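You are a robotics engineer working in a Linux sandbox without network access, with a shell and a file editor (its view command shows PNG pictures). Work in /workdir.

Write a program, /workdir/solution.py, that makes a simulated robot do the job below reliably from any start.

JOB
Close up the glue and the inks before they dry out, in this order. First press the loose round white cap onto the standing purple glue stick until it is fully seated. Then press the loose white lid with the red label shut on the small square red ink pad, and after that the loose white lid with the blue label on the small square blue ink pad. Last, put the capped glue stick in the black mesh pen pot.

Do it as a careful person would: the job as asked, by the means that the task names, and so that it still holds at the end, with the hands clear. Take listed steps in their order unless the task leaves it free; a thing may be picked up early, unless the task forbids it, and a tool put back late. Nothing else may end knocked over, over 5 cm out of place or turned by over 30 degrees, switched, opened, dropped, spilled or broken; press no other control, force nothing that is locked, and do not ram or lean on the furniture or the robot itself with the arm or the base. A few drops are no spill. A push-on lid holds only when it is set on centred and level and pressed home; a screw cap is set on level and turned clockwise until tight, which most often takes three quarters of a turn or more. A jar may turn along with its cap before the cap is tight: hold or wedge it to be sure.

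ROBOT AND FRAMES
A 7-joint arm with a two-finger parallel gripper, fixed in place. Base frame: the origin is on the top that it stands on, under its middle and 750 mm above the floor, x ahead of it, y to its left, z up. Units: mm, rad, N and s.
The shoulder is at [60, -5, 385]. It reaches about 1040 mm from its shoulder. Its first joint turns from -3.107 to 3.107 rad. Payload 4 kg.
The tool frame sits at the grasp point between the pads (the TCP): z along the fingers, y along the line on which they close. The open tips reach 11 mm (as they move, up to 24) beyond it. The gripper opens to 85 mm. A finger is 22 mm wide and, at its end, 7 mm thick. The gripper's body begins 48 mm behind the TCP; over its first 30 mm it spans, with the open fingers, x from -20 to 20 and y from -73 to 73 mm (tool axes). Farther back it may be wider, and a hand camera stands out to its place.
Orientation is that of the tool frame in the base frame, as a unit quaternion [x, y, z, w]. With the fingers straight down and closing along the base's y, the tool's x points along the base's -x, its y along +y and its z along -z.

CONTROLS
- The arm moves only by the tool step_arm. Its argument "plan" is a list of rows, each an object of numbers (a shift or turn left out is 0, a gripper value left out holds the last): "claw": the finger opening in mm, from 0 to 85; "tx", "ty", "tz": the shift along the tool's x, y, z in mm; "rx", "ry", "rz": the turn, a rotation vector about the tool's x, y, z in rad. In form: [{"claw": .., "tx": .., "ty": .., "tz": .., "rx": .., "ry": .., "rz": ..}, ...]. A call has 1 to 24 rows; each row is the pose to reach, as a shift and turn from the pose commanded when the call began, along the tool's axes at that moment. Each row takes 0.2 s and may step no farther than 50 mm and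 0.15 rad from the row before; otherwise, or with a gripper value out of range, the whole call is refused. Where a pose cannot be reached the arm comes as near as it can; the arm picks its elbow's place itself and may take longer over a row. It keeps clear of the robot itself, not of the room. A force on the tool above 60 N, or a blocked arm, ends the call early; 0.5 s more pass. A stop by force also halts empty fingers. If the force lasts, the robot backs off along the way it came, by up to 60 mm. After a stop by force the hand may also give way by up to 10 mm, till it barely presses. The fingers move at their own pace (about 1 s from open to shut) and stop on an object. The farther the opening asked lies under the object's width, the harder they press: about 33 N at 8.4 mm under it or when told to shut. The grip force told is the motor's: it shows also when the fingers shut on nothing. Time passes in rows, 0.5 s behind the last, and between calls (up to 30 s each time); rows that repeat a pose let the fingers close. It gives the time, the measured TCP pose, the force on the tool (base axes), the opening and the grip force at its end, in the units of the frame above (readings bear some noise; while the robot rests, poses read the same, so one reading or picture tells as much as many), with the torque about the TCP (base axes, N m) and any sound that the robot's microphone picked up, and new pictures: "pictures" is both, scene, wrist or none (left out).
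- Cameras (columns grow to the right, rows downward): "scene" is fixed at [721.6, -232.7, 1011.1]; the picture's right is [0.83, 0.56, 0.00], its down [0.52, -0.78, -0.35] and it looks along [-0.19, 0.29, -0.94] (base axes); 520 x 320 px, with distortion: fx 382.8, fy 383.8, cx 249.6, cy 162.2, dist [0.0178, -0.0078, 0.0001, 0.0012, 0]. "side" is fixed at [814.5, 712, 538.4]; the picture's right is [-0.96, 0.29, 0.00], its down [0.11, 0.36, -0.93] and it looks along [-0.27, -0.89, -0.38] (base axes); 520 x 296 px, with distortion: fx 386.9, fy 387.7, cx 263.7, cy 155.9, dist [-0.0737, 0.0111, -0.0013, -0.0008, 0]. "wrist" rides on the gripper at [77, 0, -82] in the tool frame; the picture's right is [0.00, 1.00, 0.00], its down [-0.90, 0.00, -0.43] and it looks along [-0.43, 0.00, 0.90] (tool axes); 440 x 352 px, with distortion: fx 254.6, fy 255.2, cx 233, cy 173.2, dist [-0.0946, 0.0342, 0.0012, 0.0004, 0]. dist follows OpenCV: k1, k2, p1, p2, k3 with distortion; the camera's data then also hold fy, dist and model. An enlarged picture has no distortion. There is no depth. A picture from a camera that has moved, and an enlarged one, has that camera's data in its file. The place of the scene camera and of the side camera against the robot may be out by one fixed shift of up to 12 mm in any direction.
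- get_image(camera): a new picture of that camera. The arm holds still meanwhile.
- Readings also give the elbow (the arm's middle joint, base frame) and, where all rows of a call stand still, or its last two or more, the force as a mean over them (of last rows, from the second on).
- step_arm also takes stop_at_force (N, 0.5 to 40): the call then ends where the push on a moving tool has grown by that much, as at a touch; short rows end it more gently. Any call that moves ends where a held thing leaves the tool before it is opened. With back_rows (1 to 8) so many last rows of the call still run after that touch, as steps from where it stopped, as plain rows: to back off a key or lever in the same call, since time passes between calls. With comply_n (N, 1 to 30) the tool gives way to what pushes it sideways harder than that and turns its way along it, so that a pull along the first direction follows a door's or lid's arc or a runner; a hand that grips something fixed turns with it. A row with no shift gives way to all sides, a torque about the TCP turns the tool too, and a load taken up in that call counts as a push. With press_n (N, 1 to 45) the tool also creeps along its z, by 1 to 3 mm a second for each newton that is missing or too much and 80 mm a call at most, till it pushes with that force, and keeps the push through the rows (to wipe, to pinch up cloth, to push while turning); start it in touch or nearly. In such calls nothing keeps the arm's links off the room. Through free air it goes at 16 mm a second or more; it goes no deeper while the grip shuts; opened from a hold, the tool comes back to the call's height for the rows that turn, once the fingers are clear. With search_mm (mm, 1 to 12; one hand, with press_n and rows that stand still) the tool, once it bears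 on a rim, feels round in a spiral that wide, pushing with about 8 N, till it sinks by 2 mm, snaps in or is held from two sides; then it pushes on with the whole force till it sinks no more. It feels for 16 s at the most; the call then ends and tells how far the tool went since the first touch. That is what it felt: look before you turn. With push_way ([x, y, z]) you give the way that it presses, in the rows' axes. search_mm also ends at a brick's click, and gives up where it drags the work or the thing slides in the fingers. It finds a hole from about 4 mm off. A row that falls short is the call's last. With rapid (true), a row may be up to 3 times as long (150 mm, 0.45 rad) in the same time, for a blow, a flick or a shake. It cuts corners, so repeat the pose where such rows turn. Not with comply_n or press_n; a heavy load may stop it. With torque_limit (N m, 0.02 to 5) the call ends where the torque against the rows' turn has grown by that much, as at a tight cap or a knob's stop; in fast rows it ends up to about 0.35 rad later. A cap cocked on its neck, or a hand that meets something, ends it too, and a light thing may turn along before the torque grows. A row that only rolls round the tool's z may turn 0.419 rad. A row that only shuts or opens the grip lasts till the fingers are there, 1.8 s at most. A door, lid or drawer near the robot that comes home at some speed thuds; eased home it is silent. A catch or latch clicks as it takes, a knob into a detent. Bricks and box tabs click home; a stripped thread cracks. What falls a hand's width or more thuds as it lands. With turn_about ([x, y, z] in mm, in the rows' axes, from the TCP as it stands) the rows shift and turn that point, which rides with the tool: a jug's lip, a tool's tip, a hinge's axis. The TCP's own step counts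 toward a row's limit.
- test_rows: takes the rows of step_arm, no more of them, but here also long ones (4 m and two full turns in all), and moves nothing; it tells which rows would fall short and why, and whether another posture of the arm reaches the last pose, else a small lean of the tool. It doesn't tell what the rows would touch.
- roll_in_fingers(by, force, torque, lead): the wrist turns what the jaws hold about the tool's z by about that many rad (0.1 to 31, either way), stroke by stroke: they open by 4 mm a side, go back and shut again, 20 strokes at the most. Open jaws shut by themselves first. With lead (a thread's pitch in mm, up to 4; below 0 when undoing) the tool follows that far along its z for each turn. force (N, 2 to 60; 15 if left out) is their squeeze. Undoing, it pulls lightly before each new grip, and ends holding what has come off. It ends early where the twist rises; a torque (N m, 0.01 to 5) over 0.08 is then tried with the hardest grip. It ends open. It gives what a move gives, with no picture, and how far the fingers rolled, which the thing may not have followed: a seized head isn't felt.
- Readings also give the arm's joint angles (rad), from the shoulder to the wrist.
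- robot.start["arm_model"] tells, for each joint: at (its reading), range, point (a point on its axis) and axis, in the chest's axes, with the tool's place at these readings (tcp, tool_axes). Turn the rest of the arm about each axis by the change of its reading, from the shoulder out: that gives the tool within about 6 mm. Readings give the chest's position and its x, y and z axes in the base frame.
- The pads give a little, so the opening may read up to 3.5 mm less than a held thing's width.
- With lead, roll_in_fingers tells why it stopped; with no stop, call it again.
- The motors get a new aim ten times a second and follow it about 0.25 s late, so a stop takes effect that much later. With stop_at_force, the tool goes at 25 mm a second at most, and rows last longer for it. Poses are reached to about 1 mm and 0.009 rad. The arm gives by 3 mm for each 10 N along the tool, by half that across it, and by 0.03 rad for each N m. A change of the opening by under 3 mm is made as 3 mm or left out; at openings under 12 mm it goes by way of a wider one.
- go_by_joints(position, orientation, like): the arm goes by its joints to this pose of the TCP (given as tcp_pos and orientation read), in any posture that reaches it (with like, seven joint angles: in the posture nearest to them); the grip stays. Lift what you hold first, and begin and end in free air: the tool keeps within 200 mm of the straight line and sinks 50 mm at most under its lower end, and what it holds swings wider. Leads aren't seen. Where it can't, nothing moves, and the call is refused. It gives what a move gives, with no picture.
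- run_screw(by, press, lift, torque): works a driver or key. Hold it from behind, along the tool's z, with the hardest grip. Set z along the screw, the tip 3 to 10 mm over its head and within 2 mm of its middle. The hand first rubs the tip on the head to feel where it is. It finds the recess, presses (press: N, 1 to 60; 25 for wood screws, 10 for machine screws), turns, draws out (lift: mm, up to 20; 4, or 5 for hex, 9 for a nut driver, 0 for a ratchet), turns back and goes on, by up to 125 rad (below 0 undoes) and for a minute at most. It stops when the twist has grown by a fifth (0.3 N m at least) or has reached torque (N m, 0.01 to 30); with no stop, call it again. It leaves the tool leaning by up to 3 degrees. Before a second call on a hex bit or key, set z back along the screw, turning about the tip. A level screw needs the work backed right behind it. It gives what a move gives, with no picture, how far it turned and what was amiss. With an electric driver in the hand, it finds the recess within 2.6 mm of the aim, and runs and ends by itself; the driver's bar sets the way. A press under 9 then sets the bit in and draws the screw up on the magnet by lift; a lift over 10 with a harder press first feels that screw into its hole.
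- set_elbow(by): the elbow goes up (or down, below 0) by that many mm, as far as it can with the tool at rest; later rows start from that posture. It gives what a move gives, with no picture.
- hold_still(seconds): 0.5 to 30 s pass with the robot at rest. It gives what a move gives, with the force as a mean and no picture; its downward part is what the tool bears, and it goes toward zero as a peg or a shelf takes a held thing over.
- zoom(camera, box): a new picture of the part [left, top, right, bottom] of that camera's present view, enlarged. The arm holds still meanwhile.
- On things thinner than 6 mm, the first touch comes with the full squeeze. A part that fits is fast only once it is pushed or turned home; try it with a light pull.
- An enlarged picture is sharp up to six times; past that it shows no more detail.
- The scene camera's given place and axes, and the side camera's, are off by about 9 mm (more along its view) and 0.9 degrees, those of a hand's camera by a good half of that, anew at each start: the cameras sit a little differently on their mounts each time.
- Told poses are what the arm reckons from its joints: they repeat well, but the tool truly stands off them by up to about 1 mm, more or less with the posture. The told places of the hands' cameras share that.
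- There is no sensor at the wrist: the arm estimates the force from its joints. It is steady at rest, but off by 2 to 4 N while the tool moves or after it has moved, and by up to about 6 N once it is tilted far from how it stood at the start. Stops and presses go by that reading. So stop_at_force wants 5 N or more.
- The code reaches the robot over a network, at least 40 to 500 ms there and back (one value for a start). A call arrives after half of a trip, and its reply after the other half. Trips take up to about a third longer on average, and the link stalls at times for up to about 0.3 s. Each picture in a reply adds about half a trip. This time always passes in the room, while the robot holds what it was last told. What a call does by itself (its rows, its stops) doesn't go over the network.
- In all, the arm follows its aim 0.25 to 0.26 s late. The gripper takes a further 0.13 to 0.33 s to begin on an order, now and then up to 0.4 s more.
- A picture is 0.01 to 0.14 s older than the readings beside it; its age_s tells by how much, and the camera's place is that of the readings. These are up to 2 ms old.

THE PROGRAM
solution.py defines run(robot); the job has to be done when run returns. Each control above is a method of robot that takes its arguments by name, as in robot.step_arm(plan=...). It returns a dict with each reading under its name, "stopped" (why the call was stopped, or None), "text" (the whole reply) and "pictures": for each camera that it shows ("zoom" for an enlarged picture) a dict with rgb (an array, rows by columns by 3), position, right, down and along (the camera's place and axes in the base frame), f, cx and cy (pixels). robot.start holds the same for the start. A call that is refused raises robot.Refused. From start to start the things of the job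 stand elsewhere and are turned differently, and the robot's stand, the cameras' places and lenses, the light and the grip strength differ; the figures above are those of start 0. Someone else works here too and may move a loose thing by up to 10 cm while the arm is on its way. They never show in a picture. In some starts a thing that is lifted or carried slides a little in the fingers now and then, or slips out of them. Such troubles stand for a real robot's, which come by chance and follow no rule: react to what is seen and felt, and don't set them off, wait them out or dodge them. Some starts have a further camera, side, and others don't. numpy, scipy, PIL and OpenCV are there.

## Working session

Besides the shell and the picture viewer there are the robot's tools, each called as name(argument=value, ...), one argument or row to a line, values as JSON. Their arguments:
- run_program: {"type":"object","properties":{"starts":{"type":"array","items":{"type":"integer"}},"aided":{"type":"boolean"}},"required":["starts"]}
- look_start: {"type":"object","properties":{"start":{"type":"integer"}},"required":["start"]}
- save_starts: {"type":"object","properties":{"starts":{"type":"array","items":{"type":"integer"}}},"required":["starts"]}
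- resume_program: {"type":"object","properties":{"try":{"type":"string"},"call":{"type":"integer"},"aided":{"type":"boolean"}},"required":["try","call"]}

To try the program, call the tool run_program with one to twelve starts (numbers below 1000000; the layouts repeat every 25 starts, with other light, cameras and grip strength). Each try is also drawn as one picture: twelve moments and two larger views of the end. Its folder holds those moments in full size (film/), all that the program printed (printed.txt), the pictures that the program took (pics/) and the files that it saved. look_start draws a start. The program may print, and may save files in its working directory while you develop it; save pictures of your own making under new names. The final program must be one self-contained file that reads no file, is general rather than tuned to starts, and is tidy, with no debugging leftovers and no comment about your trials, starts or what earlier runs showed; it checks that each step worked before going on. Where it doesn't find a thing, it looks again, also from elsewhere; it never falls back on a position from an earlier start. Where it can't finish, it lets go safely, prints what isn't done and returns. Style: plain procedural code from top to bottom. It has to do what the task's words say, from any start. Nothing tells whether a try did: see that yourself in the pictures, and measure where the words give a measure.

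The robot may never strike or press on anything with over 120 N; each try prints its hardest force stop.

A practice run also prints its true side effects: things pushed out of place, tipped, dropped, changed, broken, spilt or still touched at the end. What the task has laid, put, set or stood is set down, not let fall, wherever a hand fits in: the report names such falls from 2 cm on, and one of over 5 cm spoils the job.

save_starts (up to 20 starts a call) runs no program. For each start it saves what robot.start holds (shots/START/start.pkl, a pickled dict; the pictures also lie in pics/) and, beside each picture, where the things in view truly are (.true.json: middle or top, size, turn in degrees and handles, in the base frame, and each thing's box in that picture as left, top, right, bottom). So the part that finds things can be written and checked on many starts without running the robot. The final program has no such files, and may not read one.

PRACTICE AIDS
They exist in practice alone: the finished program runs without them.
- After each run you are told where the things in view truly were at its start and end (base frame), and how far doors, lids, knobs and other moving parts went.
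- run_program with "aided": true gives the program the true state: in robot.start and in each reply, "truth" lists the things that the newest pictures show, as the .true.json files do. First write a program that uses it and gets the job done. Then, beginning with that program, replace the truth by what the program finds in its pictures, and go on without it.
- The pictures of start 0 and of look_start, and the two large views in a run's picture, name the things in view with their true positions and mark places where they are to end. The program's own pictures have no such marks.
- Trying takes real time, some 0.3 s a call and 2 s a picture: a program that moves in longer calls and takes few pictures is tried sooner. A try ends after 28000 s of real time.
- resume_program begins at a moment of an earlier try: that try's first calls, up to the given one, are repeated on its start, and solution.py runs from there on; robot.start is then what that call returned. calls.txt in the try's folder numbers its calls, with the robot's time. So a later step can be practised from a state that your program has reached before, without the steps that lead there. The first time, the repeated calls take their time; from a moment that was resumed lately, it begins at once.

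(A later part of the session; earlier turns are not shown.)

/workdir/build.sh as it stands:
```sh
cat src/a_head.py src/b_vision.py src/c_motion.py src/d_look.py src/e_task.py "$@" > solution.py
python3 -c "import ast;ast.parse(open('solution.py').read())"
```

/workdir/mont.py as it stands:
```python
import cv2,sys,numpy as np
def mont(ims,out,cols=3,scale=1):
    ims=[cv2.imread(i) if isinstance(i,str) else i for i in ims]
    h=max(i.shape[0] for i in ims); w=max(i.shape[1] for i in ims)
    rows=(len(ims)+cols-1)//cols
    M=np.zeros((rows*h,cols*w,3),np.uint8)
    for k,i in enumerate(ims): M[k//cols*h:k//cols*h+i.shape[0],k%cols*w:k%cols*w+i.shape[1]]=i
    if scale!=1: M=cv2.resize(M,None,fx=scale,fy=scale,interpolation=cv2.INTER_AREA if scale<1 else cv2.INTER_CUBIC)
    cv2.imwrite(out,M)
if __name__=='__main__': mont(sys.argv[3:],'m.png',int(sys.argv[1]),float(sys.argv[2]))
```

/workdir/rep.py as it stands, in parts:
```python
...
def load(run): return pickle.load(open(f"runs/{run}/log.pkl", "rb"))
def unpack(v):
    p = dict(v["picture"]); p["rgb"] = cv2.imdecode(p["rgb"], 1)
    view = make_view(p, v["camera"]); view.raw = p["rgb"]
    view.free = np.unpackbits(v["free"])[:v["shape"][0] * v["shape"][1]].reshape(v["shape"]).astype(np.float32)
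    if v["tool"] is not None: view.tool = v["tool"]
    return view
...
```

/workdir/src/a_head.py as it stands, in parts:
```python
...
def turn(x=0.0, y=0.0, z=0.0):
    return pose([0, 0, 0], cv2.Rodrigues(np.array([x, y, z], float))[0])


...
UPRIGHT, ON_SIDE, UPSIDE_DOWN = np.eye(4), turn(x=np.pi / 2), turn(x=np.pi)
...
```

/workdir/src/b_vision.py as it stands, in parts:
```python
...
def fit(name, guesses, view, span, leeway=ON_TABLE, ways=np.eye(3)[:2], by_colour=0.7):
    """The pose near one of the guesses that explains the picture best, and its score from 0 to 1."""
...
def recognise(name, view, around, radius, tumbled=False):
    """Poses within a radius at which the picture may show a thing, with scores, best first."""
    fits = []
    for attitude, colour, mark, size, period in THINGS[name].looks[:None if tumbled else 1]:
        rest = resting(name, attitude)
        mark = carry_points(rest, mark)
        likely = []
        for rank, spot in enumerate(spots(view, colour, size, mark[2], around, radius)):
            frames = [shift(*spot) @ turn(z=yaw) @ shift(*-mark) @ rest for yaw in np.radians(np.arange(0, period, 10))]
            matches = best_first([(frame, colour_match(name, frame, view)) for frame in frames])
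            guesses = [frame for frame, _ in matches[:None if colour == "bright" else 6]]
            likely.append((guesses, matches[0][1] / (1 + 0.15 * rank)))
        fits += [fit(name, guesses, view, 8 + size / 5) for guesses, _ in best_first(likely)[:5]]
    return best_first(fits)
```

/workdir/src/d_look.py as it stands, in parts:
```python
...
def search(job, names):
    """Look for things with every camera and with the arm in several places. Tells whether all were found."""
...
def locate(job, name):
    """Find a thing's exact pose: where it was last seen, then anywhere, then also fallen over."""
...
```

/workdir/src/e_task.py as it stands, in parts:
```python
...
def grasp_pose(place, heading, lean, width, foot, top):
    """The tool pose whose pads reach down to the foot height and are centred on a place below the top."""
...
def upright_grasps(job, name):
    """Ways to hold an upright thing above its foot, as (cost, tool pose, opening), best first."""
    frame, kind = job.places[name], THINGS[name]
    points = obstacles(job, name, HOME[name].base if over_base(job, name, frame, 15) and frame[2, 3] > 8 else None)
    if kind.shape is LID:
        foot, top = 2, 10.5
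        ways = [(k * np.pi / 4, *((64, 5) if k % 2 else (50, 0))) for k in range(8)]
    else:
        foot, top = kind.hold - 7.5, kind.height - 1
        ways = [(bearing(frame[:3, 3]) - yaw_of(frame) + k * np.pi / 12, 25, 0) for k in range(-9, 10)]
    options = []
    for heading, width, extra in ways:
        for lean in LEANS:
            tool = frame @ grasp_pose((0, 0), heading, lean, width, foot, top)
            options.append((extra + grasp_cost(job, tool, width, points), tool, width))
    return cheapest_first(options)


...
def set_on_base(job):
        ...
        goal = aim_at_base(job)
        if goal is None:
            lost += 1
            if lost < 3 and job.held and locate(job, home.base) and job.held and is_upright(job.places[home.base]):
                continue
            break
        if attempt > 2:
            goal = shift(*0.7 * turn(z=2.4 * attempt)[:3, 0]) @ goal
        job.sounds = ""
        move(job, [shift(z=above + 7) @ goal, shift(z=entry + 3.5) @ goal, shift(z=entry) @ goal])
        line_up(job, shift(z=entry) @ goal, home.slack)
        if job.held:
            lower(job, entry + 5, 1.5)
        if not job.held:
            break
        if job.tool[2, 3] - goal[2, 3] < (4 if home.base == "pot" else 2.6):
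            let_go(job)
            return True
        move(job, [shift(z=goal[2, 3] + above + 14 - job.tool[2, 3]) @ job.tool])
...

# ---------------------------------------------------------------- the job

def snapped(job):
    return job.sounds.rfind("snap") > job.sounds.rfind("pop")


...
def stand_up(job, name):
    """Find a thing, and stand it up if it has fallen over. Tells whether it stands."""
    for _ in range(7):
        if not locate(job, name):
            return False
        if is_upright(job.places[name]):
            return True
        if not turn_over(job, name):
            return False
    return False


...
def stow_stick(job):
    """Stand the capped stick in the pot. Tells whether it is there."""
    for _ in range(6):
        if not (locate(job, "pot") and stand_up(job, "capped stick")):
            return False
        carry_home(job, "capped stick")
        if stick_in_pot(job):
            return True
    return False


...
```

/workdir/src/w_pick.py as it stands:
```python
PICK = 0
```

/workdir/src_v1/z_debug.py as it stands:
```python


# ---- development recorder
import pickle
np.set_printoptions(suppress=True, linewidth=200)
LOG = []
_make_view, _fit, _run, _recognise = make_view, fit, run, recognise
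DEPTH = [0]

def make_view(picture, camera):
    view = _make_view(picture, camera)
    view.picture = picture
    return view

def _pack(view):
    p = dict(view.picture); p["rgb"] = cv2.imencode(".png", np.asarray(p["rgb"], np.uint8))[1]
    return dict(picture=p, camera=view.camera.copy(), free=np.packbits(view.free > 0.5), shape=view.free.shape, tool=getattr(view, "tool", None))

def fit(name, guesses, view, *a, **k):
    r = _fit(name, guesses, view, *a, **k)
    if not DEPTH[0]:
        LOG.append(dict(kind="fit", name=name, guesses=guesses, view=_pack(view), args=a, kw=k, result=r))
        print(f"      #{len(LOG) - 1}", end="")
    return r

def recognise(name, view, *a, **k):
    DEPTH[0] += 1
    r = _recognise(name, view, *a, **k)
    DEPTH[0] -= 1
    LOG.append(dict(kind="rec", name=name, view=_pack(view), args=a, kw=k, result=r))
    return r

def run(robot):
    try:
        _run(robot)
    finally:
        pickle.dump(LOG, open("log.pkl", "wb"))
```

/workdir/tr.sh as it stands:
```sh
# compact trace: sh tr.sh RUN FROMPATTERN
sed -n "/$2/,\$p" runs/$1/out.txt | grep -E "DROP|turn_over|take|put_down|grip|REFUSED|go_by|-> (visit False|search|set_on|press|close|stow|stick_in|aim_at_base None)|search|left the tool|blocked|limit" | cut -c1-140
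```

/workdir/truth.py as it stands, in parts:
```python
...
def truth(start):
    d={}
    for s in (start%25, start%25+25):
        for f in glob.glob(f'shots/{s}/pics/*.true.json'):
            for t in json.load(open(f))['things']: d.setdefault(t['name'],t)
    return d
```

View /workdir/m.png

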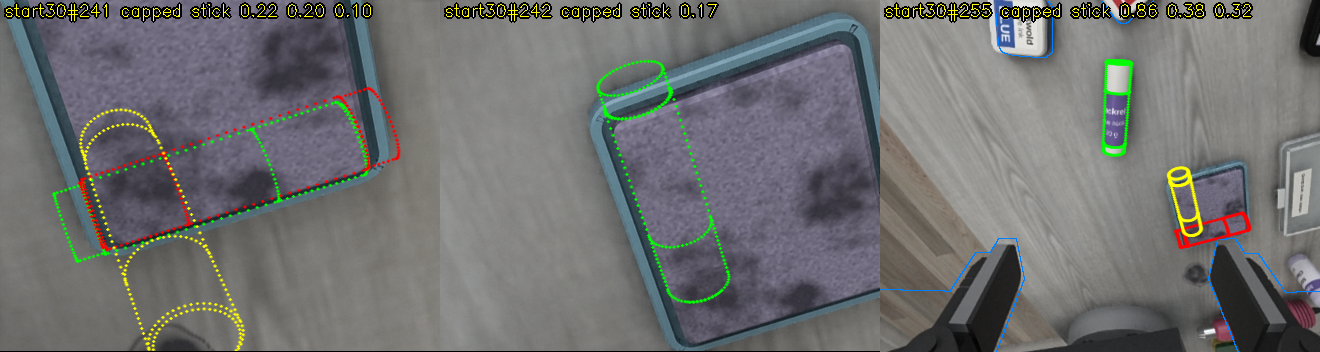

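```bash
cd /workdir && cat > ev4.py <<'E'
from rep import *
import time
for run in ['023_start32','024_start30','024_start34']:
    for k,e in enumerate(load(run)):
        if e['kind']=='rec' and e['name']=='capped stick' and len(e['args'])>2 and e['args'][2] and e['result'] and e['result'][0][1]>.3:
            v=unpack(e['view']); t=time.time(); r=recognise(e['name'],v,*e['args'])
            o=e['result'][0]
            print(run,k,e['args'][1],'old %.2f'%o[1],o[0][:3,3],o[0][:3,2],'new %.2f'%r[0][1],r[0][0][:3,3],r[0][0][:3,2],'%.1fs'%(time.time()-t))
E
python3 - <<'E'
p='/workdir/src/b_vision.py'; s=open(p).read()
s=s.replace('''matches[:None if colour == "bright" else 6]]''','''matches[:6 if attitude is UPRIGHT else None]]''')
s=s.replace('''fit(name, guesses, view, 8 + size / 5)''','''fit(name, guesses, view, 8 + size / (5 if attitude is UPRIGHT else 3))''')
open(p,'w').write(s)
E
python3 ev4.py
```

```text
023_start32 229 260 old 0.91 [  56.45 -568.79   12.35] [ 0.02  1.   -0.  ] new 0.91 [  56.45 -568.78   12.35] [ 0.02  1.   -0.  ] 0.5s
023_start32 232 40 old 0.82 [  56.1  -568.23   12.54] [0.02 1.   0.  ] new 0.81 [  56.11 -568.22   12.53] [0.02 1.   0.  ] 0.9s
023_start32 235 40 old 0.81 [  56.49 -567.5    12.57] [ 0.02  1.   -0.  ] new 0.81 [  56.49 -567.49   12.57] [ 0.02  1.   -0.  ] 0.7s
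023_start32 238 260 old 0.83 [  78.91 -564.21   12.51] [-0.48  0.88  0.  ] new 0.83 [  78.9  -564.21   12.52] [-0.48  0.88  0.  ] 0.5s
023_start32 241 40 old 0.78 [  78.79 -563.92   12.8 ] [-0.48  0.87 -0.  ] new 0.78 [  78.8  -563.92   12.8 ] [-0.48  0.87 -0.  ] 0.9s
023_start32 244 40 old 0.90 [  79.18 -563.18   12.41] [-0.49  0.87  0.  ] new 0.90 [  79.18 -563.18   12.41] [-0.49  0.87  0.  ] 0.8s
023_start32 247 260 old 0.68 [  55.13 -522.44   -0.06] [ 0. -0.  1.] new 0.68 [  55.13 -522.44   -0.06] [ 0. -0.  1.] 0.4s
023_start32 250 40 old 0.79 [  54.62 -522.46    0.23] [0. 0. 1.] new 0.79 [  54.62 -522.46    0.23] [0. 0. 1.] 0.8s
023_start32 253 40 old 0.77 [  54.83 -522.28    0.4 ] [0. 0. 1.] new 0.77 [  54.83 -522.28    0.4 ] [0. 0. 1.] 0.8s
024_start30 232 260 old 0.48 [ 482.87 -144.4    12.38] [-0.94  0.35  0.  ] new 0.93 [ 419.83 -119.89   12.44] [ 0.93 -0.36 -0.  ] 2.1s
024_start30 250 40 old 0.38 [ 482.87 -143.37   12.46] [-0.94  0.34 -0.  ] new 0.62 [ 419.29 -119.79   12.66] [ 0.93 -0.37 -0.  ] 0.5s
024_start30 255 260 old 0.86 [ 419.58 -119.71   12.4 ] [ 0.93 -0.36 -0.  ] new 0.86 [ 419.58 -119.72   12.4 ] [ 0.93 -0.36 -0.  ] 2.0s
024_start30 264 40 old 0.81 [ 418.71 -120.6    12.91] [ 0.93 -0.36  0.  ] new 0.83 [ 418.76 -120.49   12.9 ] [ 0.93 -0.36  0.  ] 0.7s
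024_start30 267 260 old 0.89 [ 501.4  -113.05    0.01] [-0. -0.  1.] new 0.89 [ 501.4  -113.05    0.01] [-0. -0.  1.] 1.6s
024_start30 270 40 old 0.86 [ 501.22 -113.26    0.53] [-0. -0.  1.] new 0.86 [ 501.22 -113.26    0.53] [-0. -0.  1.] 0.8s
024_start30 273 40 old 0.34 [ 500.21 -115.65    0.27] [-0. -0.  1.] new 0.34 [ 500.21 -115.65    0.27] [-0. -0.  1.] 0.8s
024_start34 277 260 old 0.53 [493.39 116.12  12.58] [ 0.96  0.3  -0.  ] new 0.91 [491.81 121.45  12.5 ] [ 0.97  0.23 -0.  ] 0.5s
024_start34 280 40 old 0.53 [490.62 122.22  12.61] [ 0.98  0.19 -0.  ] new 0.49 [490.61 122.36  12.67] [ 0.98  0.18 -0.  ] 1.4s
024_start34 283 40 old 0.32 [490.01 124.84  12.37] [0.98 0.18 0.  ] new 0.33 [490.04 124.69  12.38] [0.98 0.18 0.  ] 0.7s
024_start34 287 260 old 0.74 [537.69 131.26  -0.04] [ 0. -0.  1.] new 0.74 [537.69 131.26  -0.04] [ 0. -0.  1.] 1.2s
024_start34 290 40 old 0.82 [537.85 131.02   0.36] [-0. -0.  1.] new 0.82 [537.85 131.02   0.36] [-0. -0.  1.] 0.8s
024_start34 293 40 old 0.86 [537.94 130.9    0.7 ] [-0. -0.  1.] new 0.86 [537.94 130.9    0.7 ] [-0. -0.  1.] 0.7s
```

```bash
cd /workdir && python3 - <<'E'
p='src/e_task.py'; s=open(p).read()
s=s.replace('''        ways = [(k * np.pi / 4, *((64, 5) if k % 2 else (50, 0))) for k in range(8)]''','''        ways = [(k * np.pi / 2, offset, 50, abs(offset) / 4) for k in range(4) for offset in (0, -10, 10)]
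        ways += [((k + 0.5) * np.pi / 2, 0, 64, 5) for k in range(4)]''')
s=s.replace('''k * np.pi / 12, 25, 0) for k''','''k * np.pi / 12, 0, 25, 0) for k''')
s=s.replace('''    for heading, width, extra in ways:''','''    for heading, offset, width, extra in ways:''')
s=s.replace('''frame @ grasp_pose((0, 0), heading, lean, width, foot, top)''','''frame @ turn(z=heading) @ grasp_pose((offset, 0), 0, lean, width, foot, top)''')
open(p,'w').write(s)
E
echo "PICK = 1" > src/w_pick.py; sh build.sh src/z_debug.py src/y_trouble.py src/w_pick.py
```

```text
(no output)
```

run_program(
  starts=[35,37],
)

```text
start 35: the program ran to its end; ended at 491 s after 384 calls; force stops 0; side effects: none; picture: runs/025_start35/film.png
truly, at the start (base frame, mm): purple glue stick middle [417.0, 351.0, 44.0], turned 82.0 degrees; red ink pad middle [286.0, 518.0, 10.0], turned -144.0 degrees; blue ink pad middle [431.0, 433.0, 10.0], turned -30.0 degrees; pen pot middle [72.0, 283.0, 49.0], turned 75.0 degrees; purple glue stick cap middle [276.0, 417.0, 15.0], turned 45.0 degrees; blue ink pad lid middle [495.0, 509.0, 6.0], turned 45.0 degrees; white card scrap middle [111.0, 511.0, 0.0], its own corners [[102.0, 443.0, 0.0], [179.0, 519.0, 0.0], [120.0, 579.0, 0.0], [43.0, 503.0, 0.0]], 100% lying open
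truly, at the end (base frame, mm): purple glue stick middle [71.0, 282.0, 48.0], turned 153.0 degrees; red ink pad middle [287.0, 519.0, 10.0], turned -142.0 degrees; blue ink pad middle [431.0, 433.0, 10.0], turned -30.0 degrees; pen pot middle [72.0, 283.0, 49.0], turned 75.0 degrees; purple glue stick cap middle [71.0, 282.0, 87.0], turned 102.0 degrees; white card scrap middle [111.0, 511.0, 0.0], its own corners [[102.0, 443.0, 0.0], [179.0, 519.0, 0.0], [120.0, 579.0, 0.0], [43.0, 503.0, 0.0]], 100% lying open; stamping platform lid middle [-166.0, 180.0, 14.0], turned to -0.3 degrees (shut 0.0, open 180.0); woof word stamp middle [-177.0, 198.0, 10.0], turned -135.0 degrees; stamping platform middle [-169.0, 183.0, 9.0], turned 45.0 degrees; red ink pad lid middle [287.0, 519.0, 18.0], turned 128.0 degrees; kraft card offcut middle [-237.0, 364.0, 0.0], its own corners [[-269.0, 340.0, 0.0], [-200.0, 349.0, 0.0], [-204.0, 388.0, 0.0], [-274.0, 380.0, 0.0]], 100% lying open; small acrylic block middle [201.0, 606.0, 12.0], turned 50.0 degrees; dog stamp middle [127.0, 653.0, 19.0], turned 45.0 degrees; large acrylic block middle [128.0, 655.0, 9.0], turned -135.0 degrees; brown ink pad lid middle [-95.0, 643.0, 18.0], turned 78.0 degrees; blue ink pad lid middle [431.0, 433.0, 18.0], turned 61.0 degrees
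truly, parts that move: stamping platform lid turns from 0 (shut) to 180 (open) degrees: -0.3 at the start, -0.3 to -0.3 on the way, -0.3 at the end; stamp case lid turns from 0 (shut) to 178 (open) degrees: -0 at the start, -0 to -0 on the way, -0 at the end
The capped stick has slipped out of the fingers.
The capped stick has slipped out of the fingers.
The capped stick has slipped out of the fingers.
The capped stick has slipped out of the fingers.
The capped stick has slipped out of the fingers.
The job is done.

start 37: the program ran to its end; ended at 397 s after 281 calls; force stops 0; side effects: none; picture: runs/025_start37/film.png
truly, at the start (base frame, mm): purple glue stick middle [864.0, -33.0, 44.0], turned -5.0 degrees; red ink pad middle [429.0, -191.0, 10.0], turned 83.0 degrees; blue ink pad middle [427.0, 70.0, 10.0], turned 50.0 degrees; pen pot middle [675.0, -13.0, 49.0], turned -93.0 degrees; purple glue stick cap middle [560.0, -100.0, 15.0], turned 180.0 degrees; red ink pad lid middle [330.0, -150.0, 6.0], turned 180.0 degrees; blue ink pad lid middle [340.0, -10.0, 6.0], turned 180.0 degrees; small acrylic block middle [480.0, -286.0, 12.0], turned -175.0 degrees
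truly, at the end (base frame, mm): purple glue stick middle [676.0, -14.0, 48.0], turned 1.0 degrees; red ink pad middle [430.0, -191.0, 10.0], turned 83.0 degrees; blue ink pad middle [429.0, 69.0, 10.0], turned 50.0 degrees; pen pot middle [675.0, -13.0, 49.0], turned -93.0 degrees; purple glue stick cap middle [676.0, -14.0, 87.0], turned -152.0 degrees; blue ink pad lid middle [429.0, 69.0, 18.0], turned -131.0 degrees; white card scrap middle [610.0, -283.0, 0.0], its own corners [[665.0, -242.0, 0.0], [557.0, -241.0, 0.0], [556.0, -325.0, 0.0], [664.0, -326.0, 0.0]], 100% lying open; red ink pad lid middle [430.0, -191.0, 18.0], turned -97.0 degrees; small acrylic block middle [480.0, -286.0, 12.0], turned -175.0 degrees
truly, parts that move: stamping platform lid turns from 0 (shut) to 180 (open) degrees: -0.3 at the start, -0.3 to -0.3 on the way, -0.3 at the end; stamp case lid turns from 0 (shut) to 178 (open) degrees: -0 at the start, -0 to -0 on the way, -0 at the end
The job is done.
```

```bash
cd /workdir && sh tr.sh 025_start35 DROP | grep -v "grip True" | head -90; echo ======; sh tr.sh 025_start37 DROP | grep -v "grip True" | head -70
```

```text
    DROP stale stick
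     -> aim_at_base None
   -> set_on_base True
   -> press_home True
 -> close True
  take red lid [396.8 609.   24.9] up-1.00 yaw45 swing[ 1. -5.] twist16 w50
   -> take True 50.0
  DROP red lid [403.8 615.9  75. ] up-0.08 yaw61 swing[ 0. 85.] twist-0
  turn_over red lid
    take red lid [391.4 613.8  24.4] up-0.91 yaw155 swing[-25.   1.] twist-93 w50
     -> take True 50.0
    put_down [275.5 410.9  25. ] up-0.00 yaw5 swing[36. 54.] twist-33
   -> turn_over True
  turn_over red lid
    take red lid [273.7 433.3  37.6] up-0.82 yaw95 swing[-18. -30.] twist-31 w50
     -> take False 64.0
   -> turn_over True
  turn_over red lid
    take red lid [273.5 431.1  38.5] up-0.91 yaw95 swing[-13. -21.] twist-31 w50
     -> take True 50.0
    put_down [274.7 417.6   0.1] up1.00 yaw5 swing[36. 54.] twist-34
   -> turn_over True
  take red lid [273.2 416.4  23.8] up-1.00 yaw95 swing[ 0. -0.] twist-33 w50
   -> take True 50.0
   -> set_on_base True
   -> press_home True
 -> close True
  take blue lid [494.  509.2  24.7] up-1.00 yaw45 swing[ 0. -0.] twist4 w50
   -> take True 50.0
    DROP blue lid [433.9 441.4  48. ] up-1.00 yaw61 swing[ 0. -1.] twist-11
   -> set_on_base False
  take blue lid [436.6 444.8  40.3] up-1.00 yaw60 swing[-0. -3.] twist-11 w50
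   -> take True 50.0
   -> set_on_base True
   -> press_home True
 -> close True
  take capped stick [416.4 350.6 100.1] up-1.00 yaw45 swing[0. 0.] twist-0 w25
   -> take True 24.8
  DROP capped stick [402.7 614.7 115. ] up-0.82 yaw60 swing[ 0. 35.] twist0
   -> stick_in_pot False
  turn_over capped stick
    take capped stick [348.5 557.3  25. ] up-0.71 yaw60 swing[-2. 45.] twist2 w24.96
     -> take True 24.4
    put_down [273.8 416.7   0. ] up1.00 yaw-60 swing[ 24. -38.] twist32
      step {} [340.3 540.2  80.3] F [-1.4  1.1 -0.8] heard: snap stopped in row 5: the held thing left the tool; the commanded pose is now t
   -> turn_over True
  turn_over capped stick
    take capped stick [347.8 550.   25. ] up-0.71 yaw61 swing[-1. 45.] twist2 w24.96
     -> take True 24.4
    put_down [351.8 424.9   0. ] up1.00 yaw-89 swing[ 36. -27.] twist54
   -> turn_over True
  take capped stick [350.4 424.3 101. ] up-1.00 yaw56 swing[ 0. -0.] twist-0 w25
   -> take True 25.2
    DROP stale pot
      step {} [305.2 390.5 129.9] F [-0.1  0.4 -0.4] heard: snap stopped in row 5: the held thing left the tool; the commanded pose is now t
     -> aim_at_base None
   -> set_on_base False
   -> stick_in_pot False
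  take capped stick [325.2 407.3  99.9] up-1.00 yaw57 swing[ 0. -0.] twist-0 w25
   -> take True 24.8
      step {} [281.8 396.2 130.1] F [-0.7  0.4 -0.4] heard: snap stopped in row 4: the held thing left the tool; the commanded pose is now t
     -> aim_at_base None
   -> set_on_base False
   -> stick_in_pot False
  take capped stick [313.6 409.   99.8] up-1.00 yaw58 swing[0. 0.] twist-0 w25
   -> take True 24.8
      step {} [255.2 367.3 129.9] F [-1.3  0.3  0.3] heard: snap stopped in row 5: the held thing left the tool; the commanded pose is now t
     -> aim_at_base None
   -> set_on_base False
   -> stick_in_pot False
  take capped stick [291.  396.9  99.9] up-1.00 yaw60 swing[0. 0.] twist-0 w25
   -> take True 24.8
      step {} [265.4 375.1 129.3] F [-0.9  1.3  0.4] heard: snap stopped in row 4: the held thing left the tool; the commanded pose is now t
     -> aim_at_base None
   -> set_on_base False
   -> stick_in_pot False
  take capped stick [282.7 391.  100. ] up-1.00 yaw60 swing[ 0. -0.] twist-0 w25
   -> take True 24.8
   -> set_on_base True
   -> stick_in_pot True
 -> stow_stick True
======
    DROP stale stick
     -> aim_at_base None
   -> set_on_base True
   -> press_home True
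 -> close True
  take red lid [ 343.4 -150.6   24. ] up-0.91 yaw-0 swing[-12. -22.] twist-28 w50
   -> take True 50.1
  DROP red lid [ 558.4 -102.2   76.1] up-0.09 yaw-43 swing[-48.  70.] twist34
  turn_over red lid
    take red lid [564.7 -59.   24.4] up-0.91 yaw-111 swing[24.  6.] twist104 w50
     -> take True 50.1
    put_down [555.2 -96.4  25. ] up-0.00 yaw129 swing[-43.  49.] twist40
   -> turn_over True
    go_by_joints [-0.284, 0.778, -0.148, 1.351, -3.026, -1.108, 3.054] [ 582.3 -107.6  212.9] up-1.00 yaw-12 [ 581.9 -108.3  213.2] up-1.00 
     -> go_by_joints True
  turn_over red lid
    take red lid [ 568.8 -114.8   36.5] up-0.82 yaw-51 swing[ 22. -27.] twist38 w50
     -> take True 50.1
    put_down [ 559.  -102.7    0. ] up1.00 yaw9 swing[19. 51.] twist-21
   -> turn_over True
  take red lid [ 557.9 -103.2   22.9] up-1.00 yaw-81 swing[ 0. -0.] twist69 w50
   -> take True 50.1
   -> set_on_base True
   -> press_home True
 -> close True
  take blue lid [339.4 -10.8  23.1] up-1.00 yaw-0 swing[-0. -0.] twist-2 w50
   -> take True 50.1
    DROP blue lid [432.3  77.   45.3] up-1.00 yaw50 swing[-0. -0.] twist-38
   -> set_on_base False
  take blue lid [434.5  79.9  38.9] up-1.00 yaw50 swing[-2. -2.] twist-38 w50
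   -> take True 50.1
   -> set_on_base True
   -> press_home True
 -> close True
  take capped stick [860.4 -34.2  99.9] up-0.97 yaw-2 swing[-0. 15.] twist-0 w25
   -> take True 25.2
  DROP capped stick [ 559.5 -100.3  114.5] up-0.82 yaw-12 swing[ 0. 35.] twist0
   -> stick_in_pot False
  take capped stick [ 588.5 -105.9   99.4] up-1.00 yaw-11 swing[-0. -0.] twist0 w25
   -> take True 25.2
    DROP stale pot
     -> aim_at_base None
   -> set_on_base True
   -> stick_in_pot True
 -> stow_stick True
```

View /workdir/runs/025_start35/film.png

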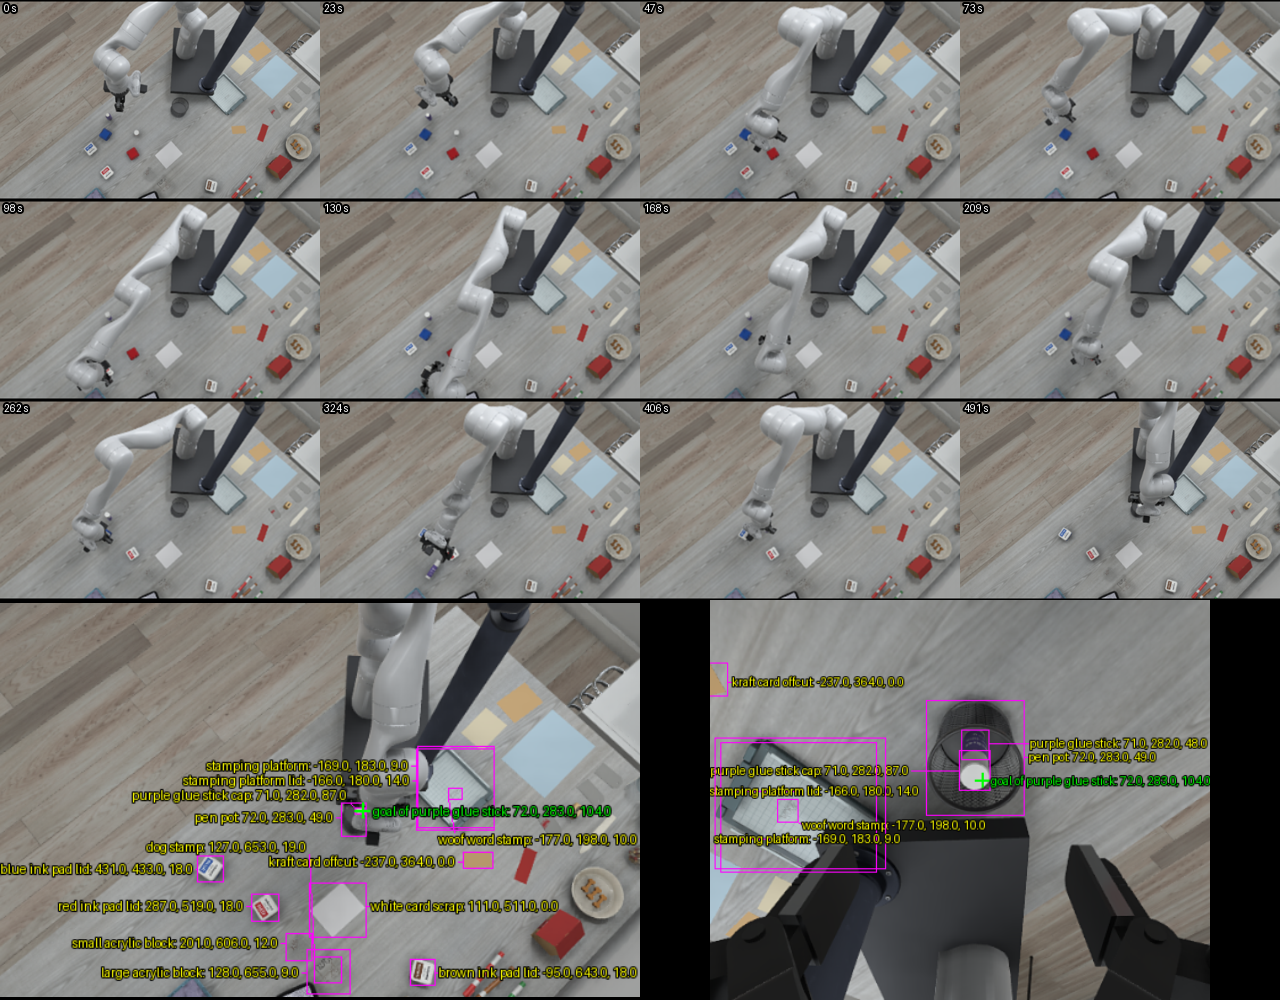

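```bash
cd /workdir && grep -n "" runs/025_start35/calls.txt | sed -n '325,345p' | cut -c1-330; tail -n 12 runs/025_start35/printed.txt | cut -c1-200
```

```text
325:325 410.2 s step_arm
326:326 411.9 s step_arm
327:327 412.8 s step_arm
328:328 414.6 s step_arm
329:329 414.7 s zoom
330:330 415.6 s step_arm
331:331 415.7 s get_image
332:332 415.9 s zoom
333:333 418.2 s step_arm
334:334 418.2 s get_image
335:335 418.9 s zoom
336:336 419.9 s zoom
337:337 424.3 s step_arm
338:338 424.4 s zoom
339:339 426.1 s step_arm
340:340 428.2 s step_arm
341:341 429.6 s step_arm
342:342 431.4 s step_arm
343:343 432.3 s step_arm
344:344 434.6 s step_arm
345:345 434.7 s zoom
The capped stick has slipped out of the fingers.
The capped stick has slipped out of the fingers.
The capped stick has slipped out of the fingers.
The capped stick has slipped out of the fingers.
The capped stick has slipped out of the fingers.
The job is done.
```

```bash
cd /workdir && python3 - <<'E'
p='src/e_task.py'; s=open(p).read()
s=s.replace('''    job.sounds = ""
    for _ in range(7):
        covered''','''    job.sounds = ""
    for _ in range(TRIES):
        covered''')
s=s.replace('''    for _ in range(6):
        if not (locate(job, "pot")''','''    for _ in range(TRIES):
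        if not (locate(job, "pot")''')
s=s.replace('''    for _ in range(7):
        if not locate(job, name):''','''    for _ in range(TRIES):
        if not locate(job, name):''')
s=s.replace('''# ---------------------------------------------------------------- the job
''','''# ---------------------------------------------------------------- the job

TRIES = 12

''')
open(p,'w').write(s)
E
cat > moved.py <<'E'
import re, glob, sys, numpy as np
for f in sorted(glob.glob(f"runs/{sys.argv[1]}/out.txt")):
    last, taken = {}, set()
    for ln in open(f):
        m = re.match(r"\s*take (\D+) \[", ln)
        if m: taken.add(m[1]); taken.add("stick") if m[1] == "capped stick" else 0
        m = re.match(r"\s*#(\d+) fit (\D+) W (\S+) c\S+ \[(.*?)\]", ln)
        if m and float(m[3]) > (0.6 if "lid" in m[2] or m[2] == "cap" else 0.5) and m[2] not in taken:
            p = np.array(m[4].split(), float)[:2]
            if m[2] in last and np.linalg.norm(p - last[m[2]]) > 6: print(f, m[1], m[2], last[m[2]], p)
            last[m[2]] = p
E
python3 moved.py "0[12]*"; grep -c "take False" runs/01[458]*/out.txt | grep -v ":0"; ls shots | tr '\n' ' '; for d in shots/*; do ls $d/pics 2>/dev/null | grep -c side; done | tr '\n' ' '
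```

```text
runs/018_start3/out.txt:6
0 1 10 11 12 13 14 2 25 26 27 28 29 3 30 31 32 33 34 35 36 37 38 39 4 5 52 57 6 60 61 63 7 8 9 3 3 3 3 3 3 3 3 3 3 3 3 3 3 3 3 3 3 3 3 3 3 3 3 3 3 3 3 3 3 3 3 3 3 3 
```

```bash
cd /workdir && cat truth.py; ls shots/0 shots/0/pics; python3 - <<'E'
import pickle,glob
n=0
for d in sorted(glob.glob('shots/*')):
    s=pickle.load(open(d+'/start.pkl','rb')); 
    print(d[6:], ''.join(k[:2] for k in s['pictures']), end='; ')
E
```

```text
import json,glob
def truth(start):
    d={}
    for s in (start%25, start%25+25):
        for f in glob.glob(f'shots/{s}/pics/*.true.json'):
            for t in json.load(open(f))['things']: d.setdefault(t['name'],t)
    return d
shots/0:
pics
start.pkl

shots/0/pics:
000_scene.json
000_scene.png
000_scene.true.json
000_side.json
000_side.png
000_side.true.json
000_wrist.json
000_wrist.png
000_wrist.true.json
0 scwrsi; 1 scwrsi; 10 scwrsi; 11 scwrsi; 12 scwrsi; 13 scwrsi; 14 scwrsi; 2 scwrsi; 25 scwrsi; 26 scwrsi; 27 scwrsi; 28 scwrsi; 29 scwrsi; 3 scwrsi; 30 scwrsi; 31 scwrsi; 32 scwrsi; 33 scwrsi; 34 scwrsi; 35 scwrsi; 36 scwrsi; 37 scwrsi; 38 scwrsi; 39 scwrsi; 4 scwrsi; 5 scwrsi; 52 scwrsi; 57 scwrsi; 6 scwrsi; 60 scwrsi; 61 scwrsi; 63 scwrsi; 7 scwrsi; 8 scwrsi; 9 scwrsi; 
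```

```bash
cd /workdir && cat > moved2.py <<'E'
import re, glob, sys, numpy as np
from truth import truth
N={"cap":"purple glue stick cap","stick":"purple glue stick","red lid":"red ink pad lid","blue lid":"blue ink pad lid","red pad":"red ink pad","blue pad":"blue ink pad","pot":"pen pot"}
for f in sorted(glob.glob(f"runs/{sys.argv[1]}/out.txt")):
    st=int(re.search(r"start(\d+)",f)[1]); T=truth(st); first={}
    for ln in open(f):
        m = re.match(r"\s*#(\d+) fit (\D+) W (\S+) c\S+ \[(.*?)\]", ln)
        if m and float(m[3]) > (0.6 if "lid" in m[2] or m[2] == "cap" else 0.45): first.setdefault(m[2], np.array(m[4].split(), float)[:2])
    print(f[5:-8], {k: int(np.linalg.norm(v-np.array(T[N[k]]["middle"][:2]))) for k,v in first.items() if k in N and N[k] in T and np.linalg.norm(v-np.array(T[N[k]]["middle"][:2]))>4}, end=" | ")
E
python3 moved2.py "0[12]*"
```

```text
Traceback (most recent call last):
  File "/workdir/moved2.py", line 9, in <module>
    print(f[5:-8], {k: int(np.linalg.norm(v-np.array(T[N[k]]["middle"][:2]))) for k,v in first.items() if k in N and N[k] in T and np.linalg.norm(v-np.array(T[N[k]]["middle"][:2]))>4}, end=" | ")
                                                                                                                                                             ~~~~~~~^^^^^^^^^^
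KeyError: 'middle'
```

```bash
cd /workdir && python3 -c "
from truth import truth
print(truth(0)['pen pot'])"; sed -i 's/\["middle"\]/[KEY]/g; s/^N=/KEY="middle_mm"\nN=/' moved2.py
```

```text
{'name': 'pen pot', 'centre': [902.0, -34.0, 49.0], 'size': [80.0, 80.0, 98.0], 'yaw': 132.0, 'tilt': 0, 'foot_top_z': [0.0, 98.0], 'box': [123, 278, 168, 333]}
```

```bash
cd /workdir && sed -i 's/middle_mm/centre/' moved2.py && python3 moved2.py "0[12]*"; sh build.sh src/z_debug.py
```

```text
014_start6 {} | 015_start11 {} | 015_start14 {} | 015_start2 {} | 015_start5 {} | 018_start13 {} | 018_start14 {} | 018_start27 {} | 018_start3 {} | 018_start7 {} | 018_start8 {} | 020_start28 {} | 020_start6 {} | 021_start29 {} | 021_start6 {} | 022_start29 {} | 022_start6 {} | 023_start30 {} | 023_start32 {} | 024_start30 {} | 024_start34 {} | 025_start35 {} | 025_start37 {} | 
```

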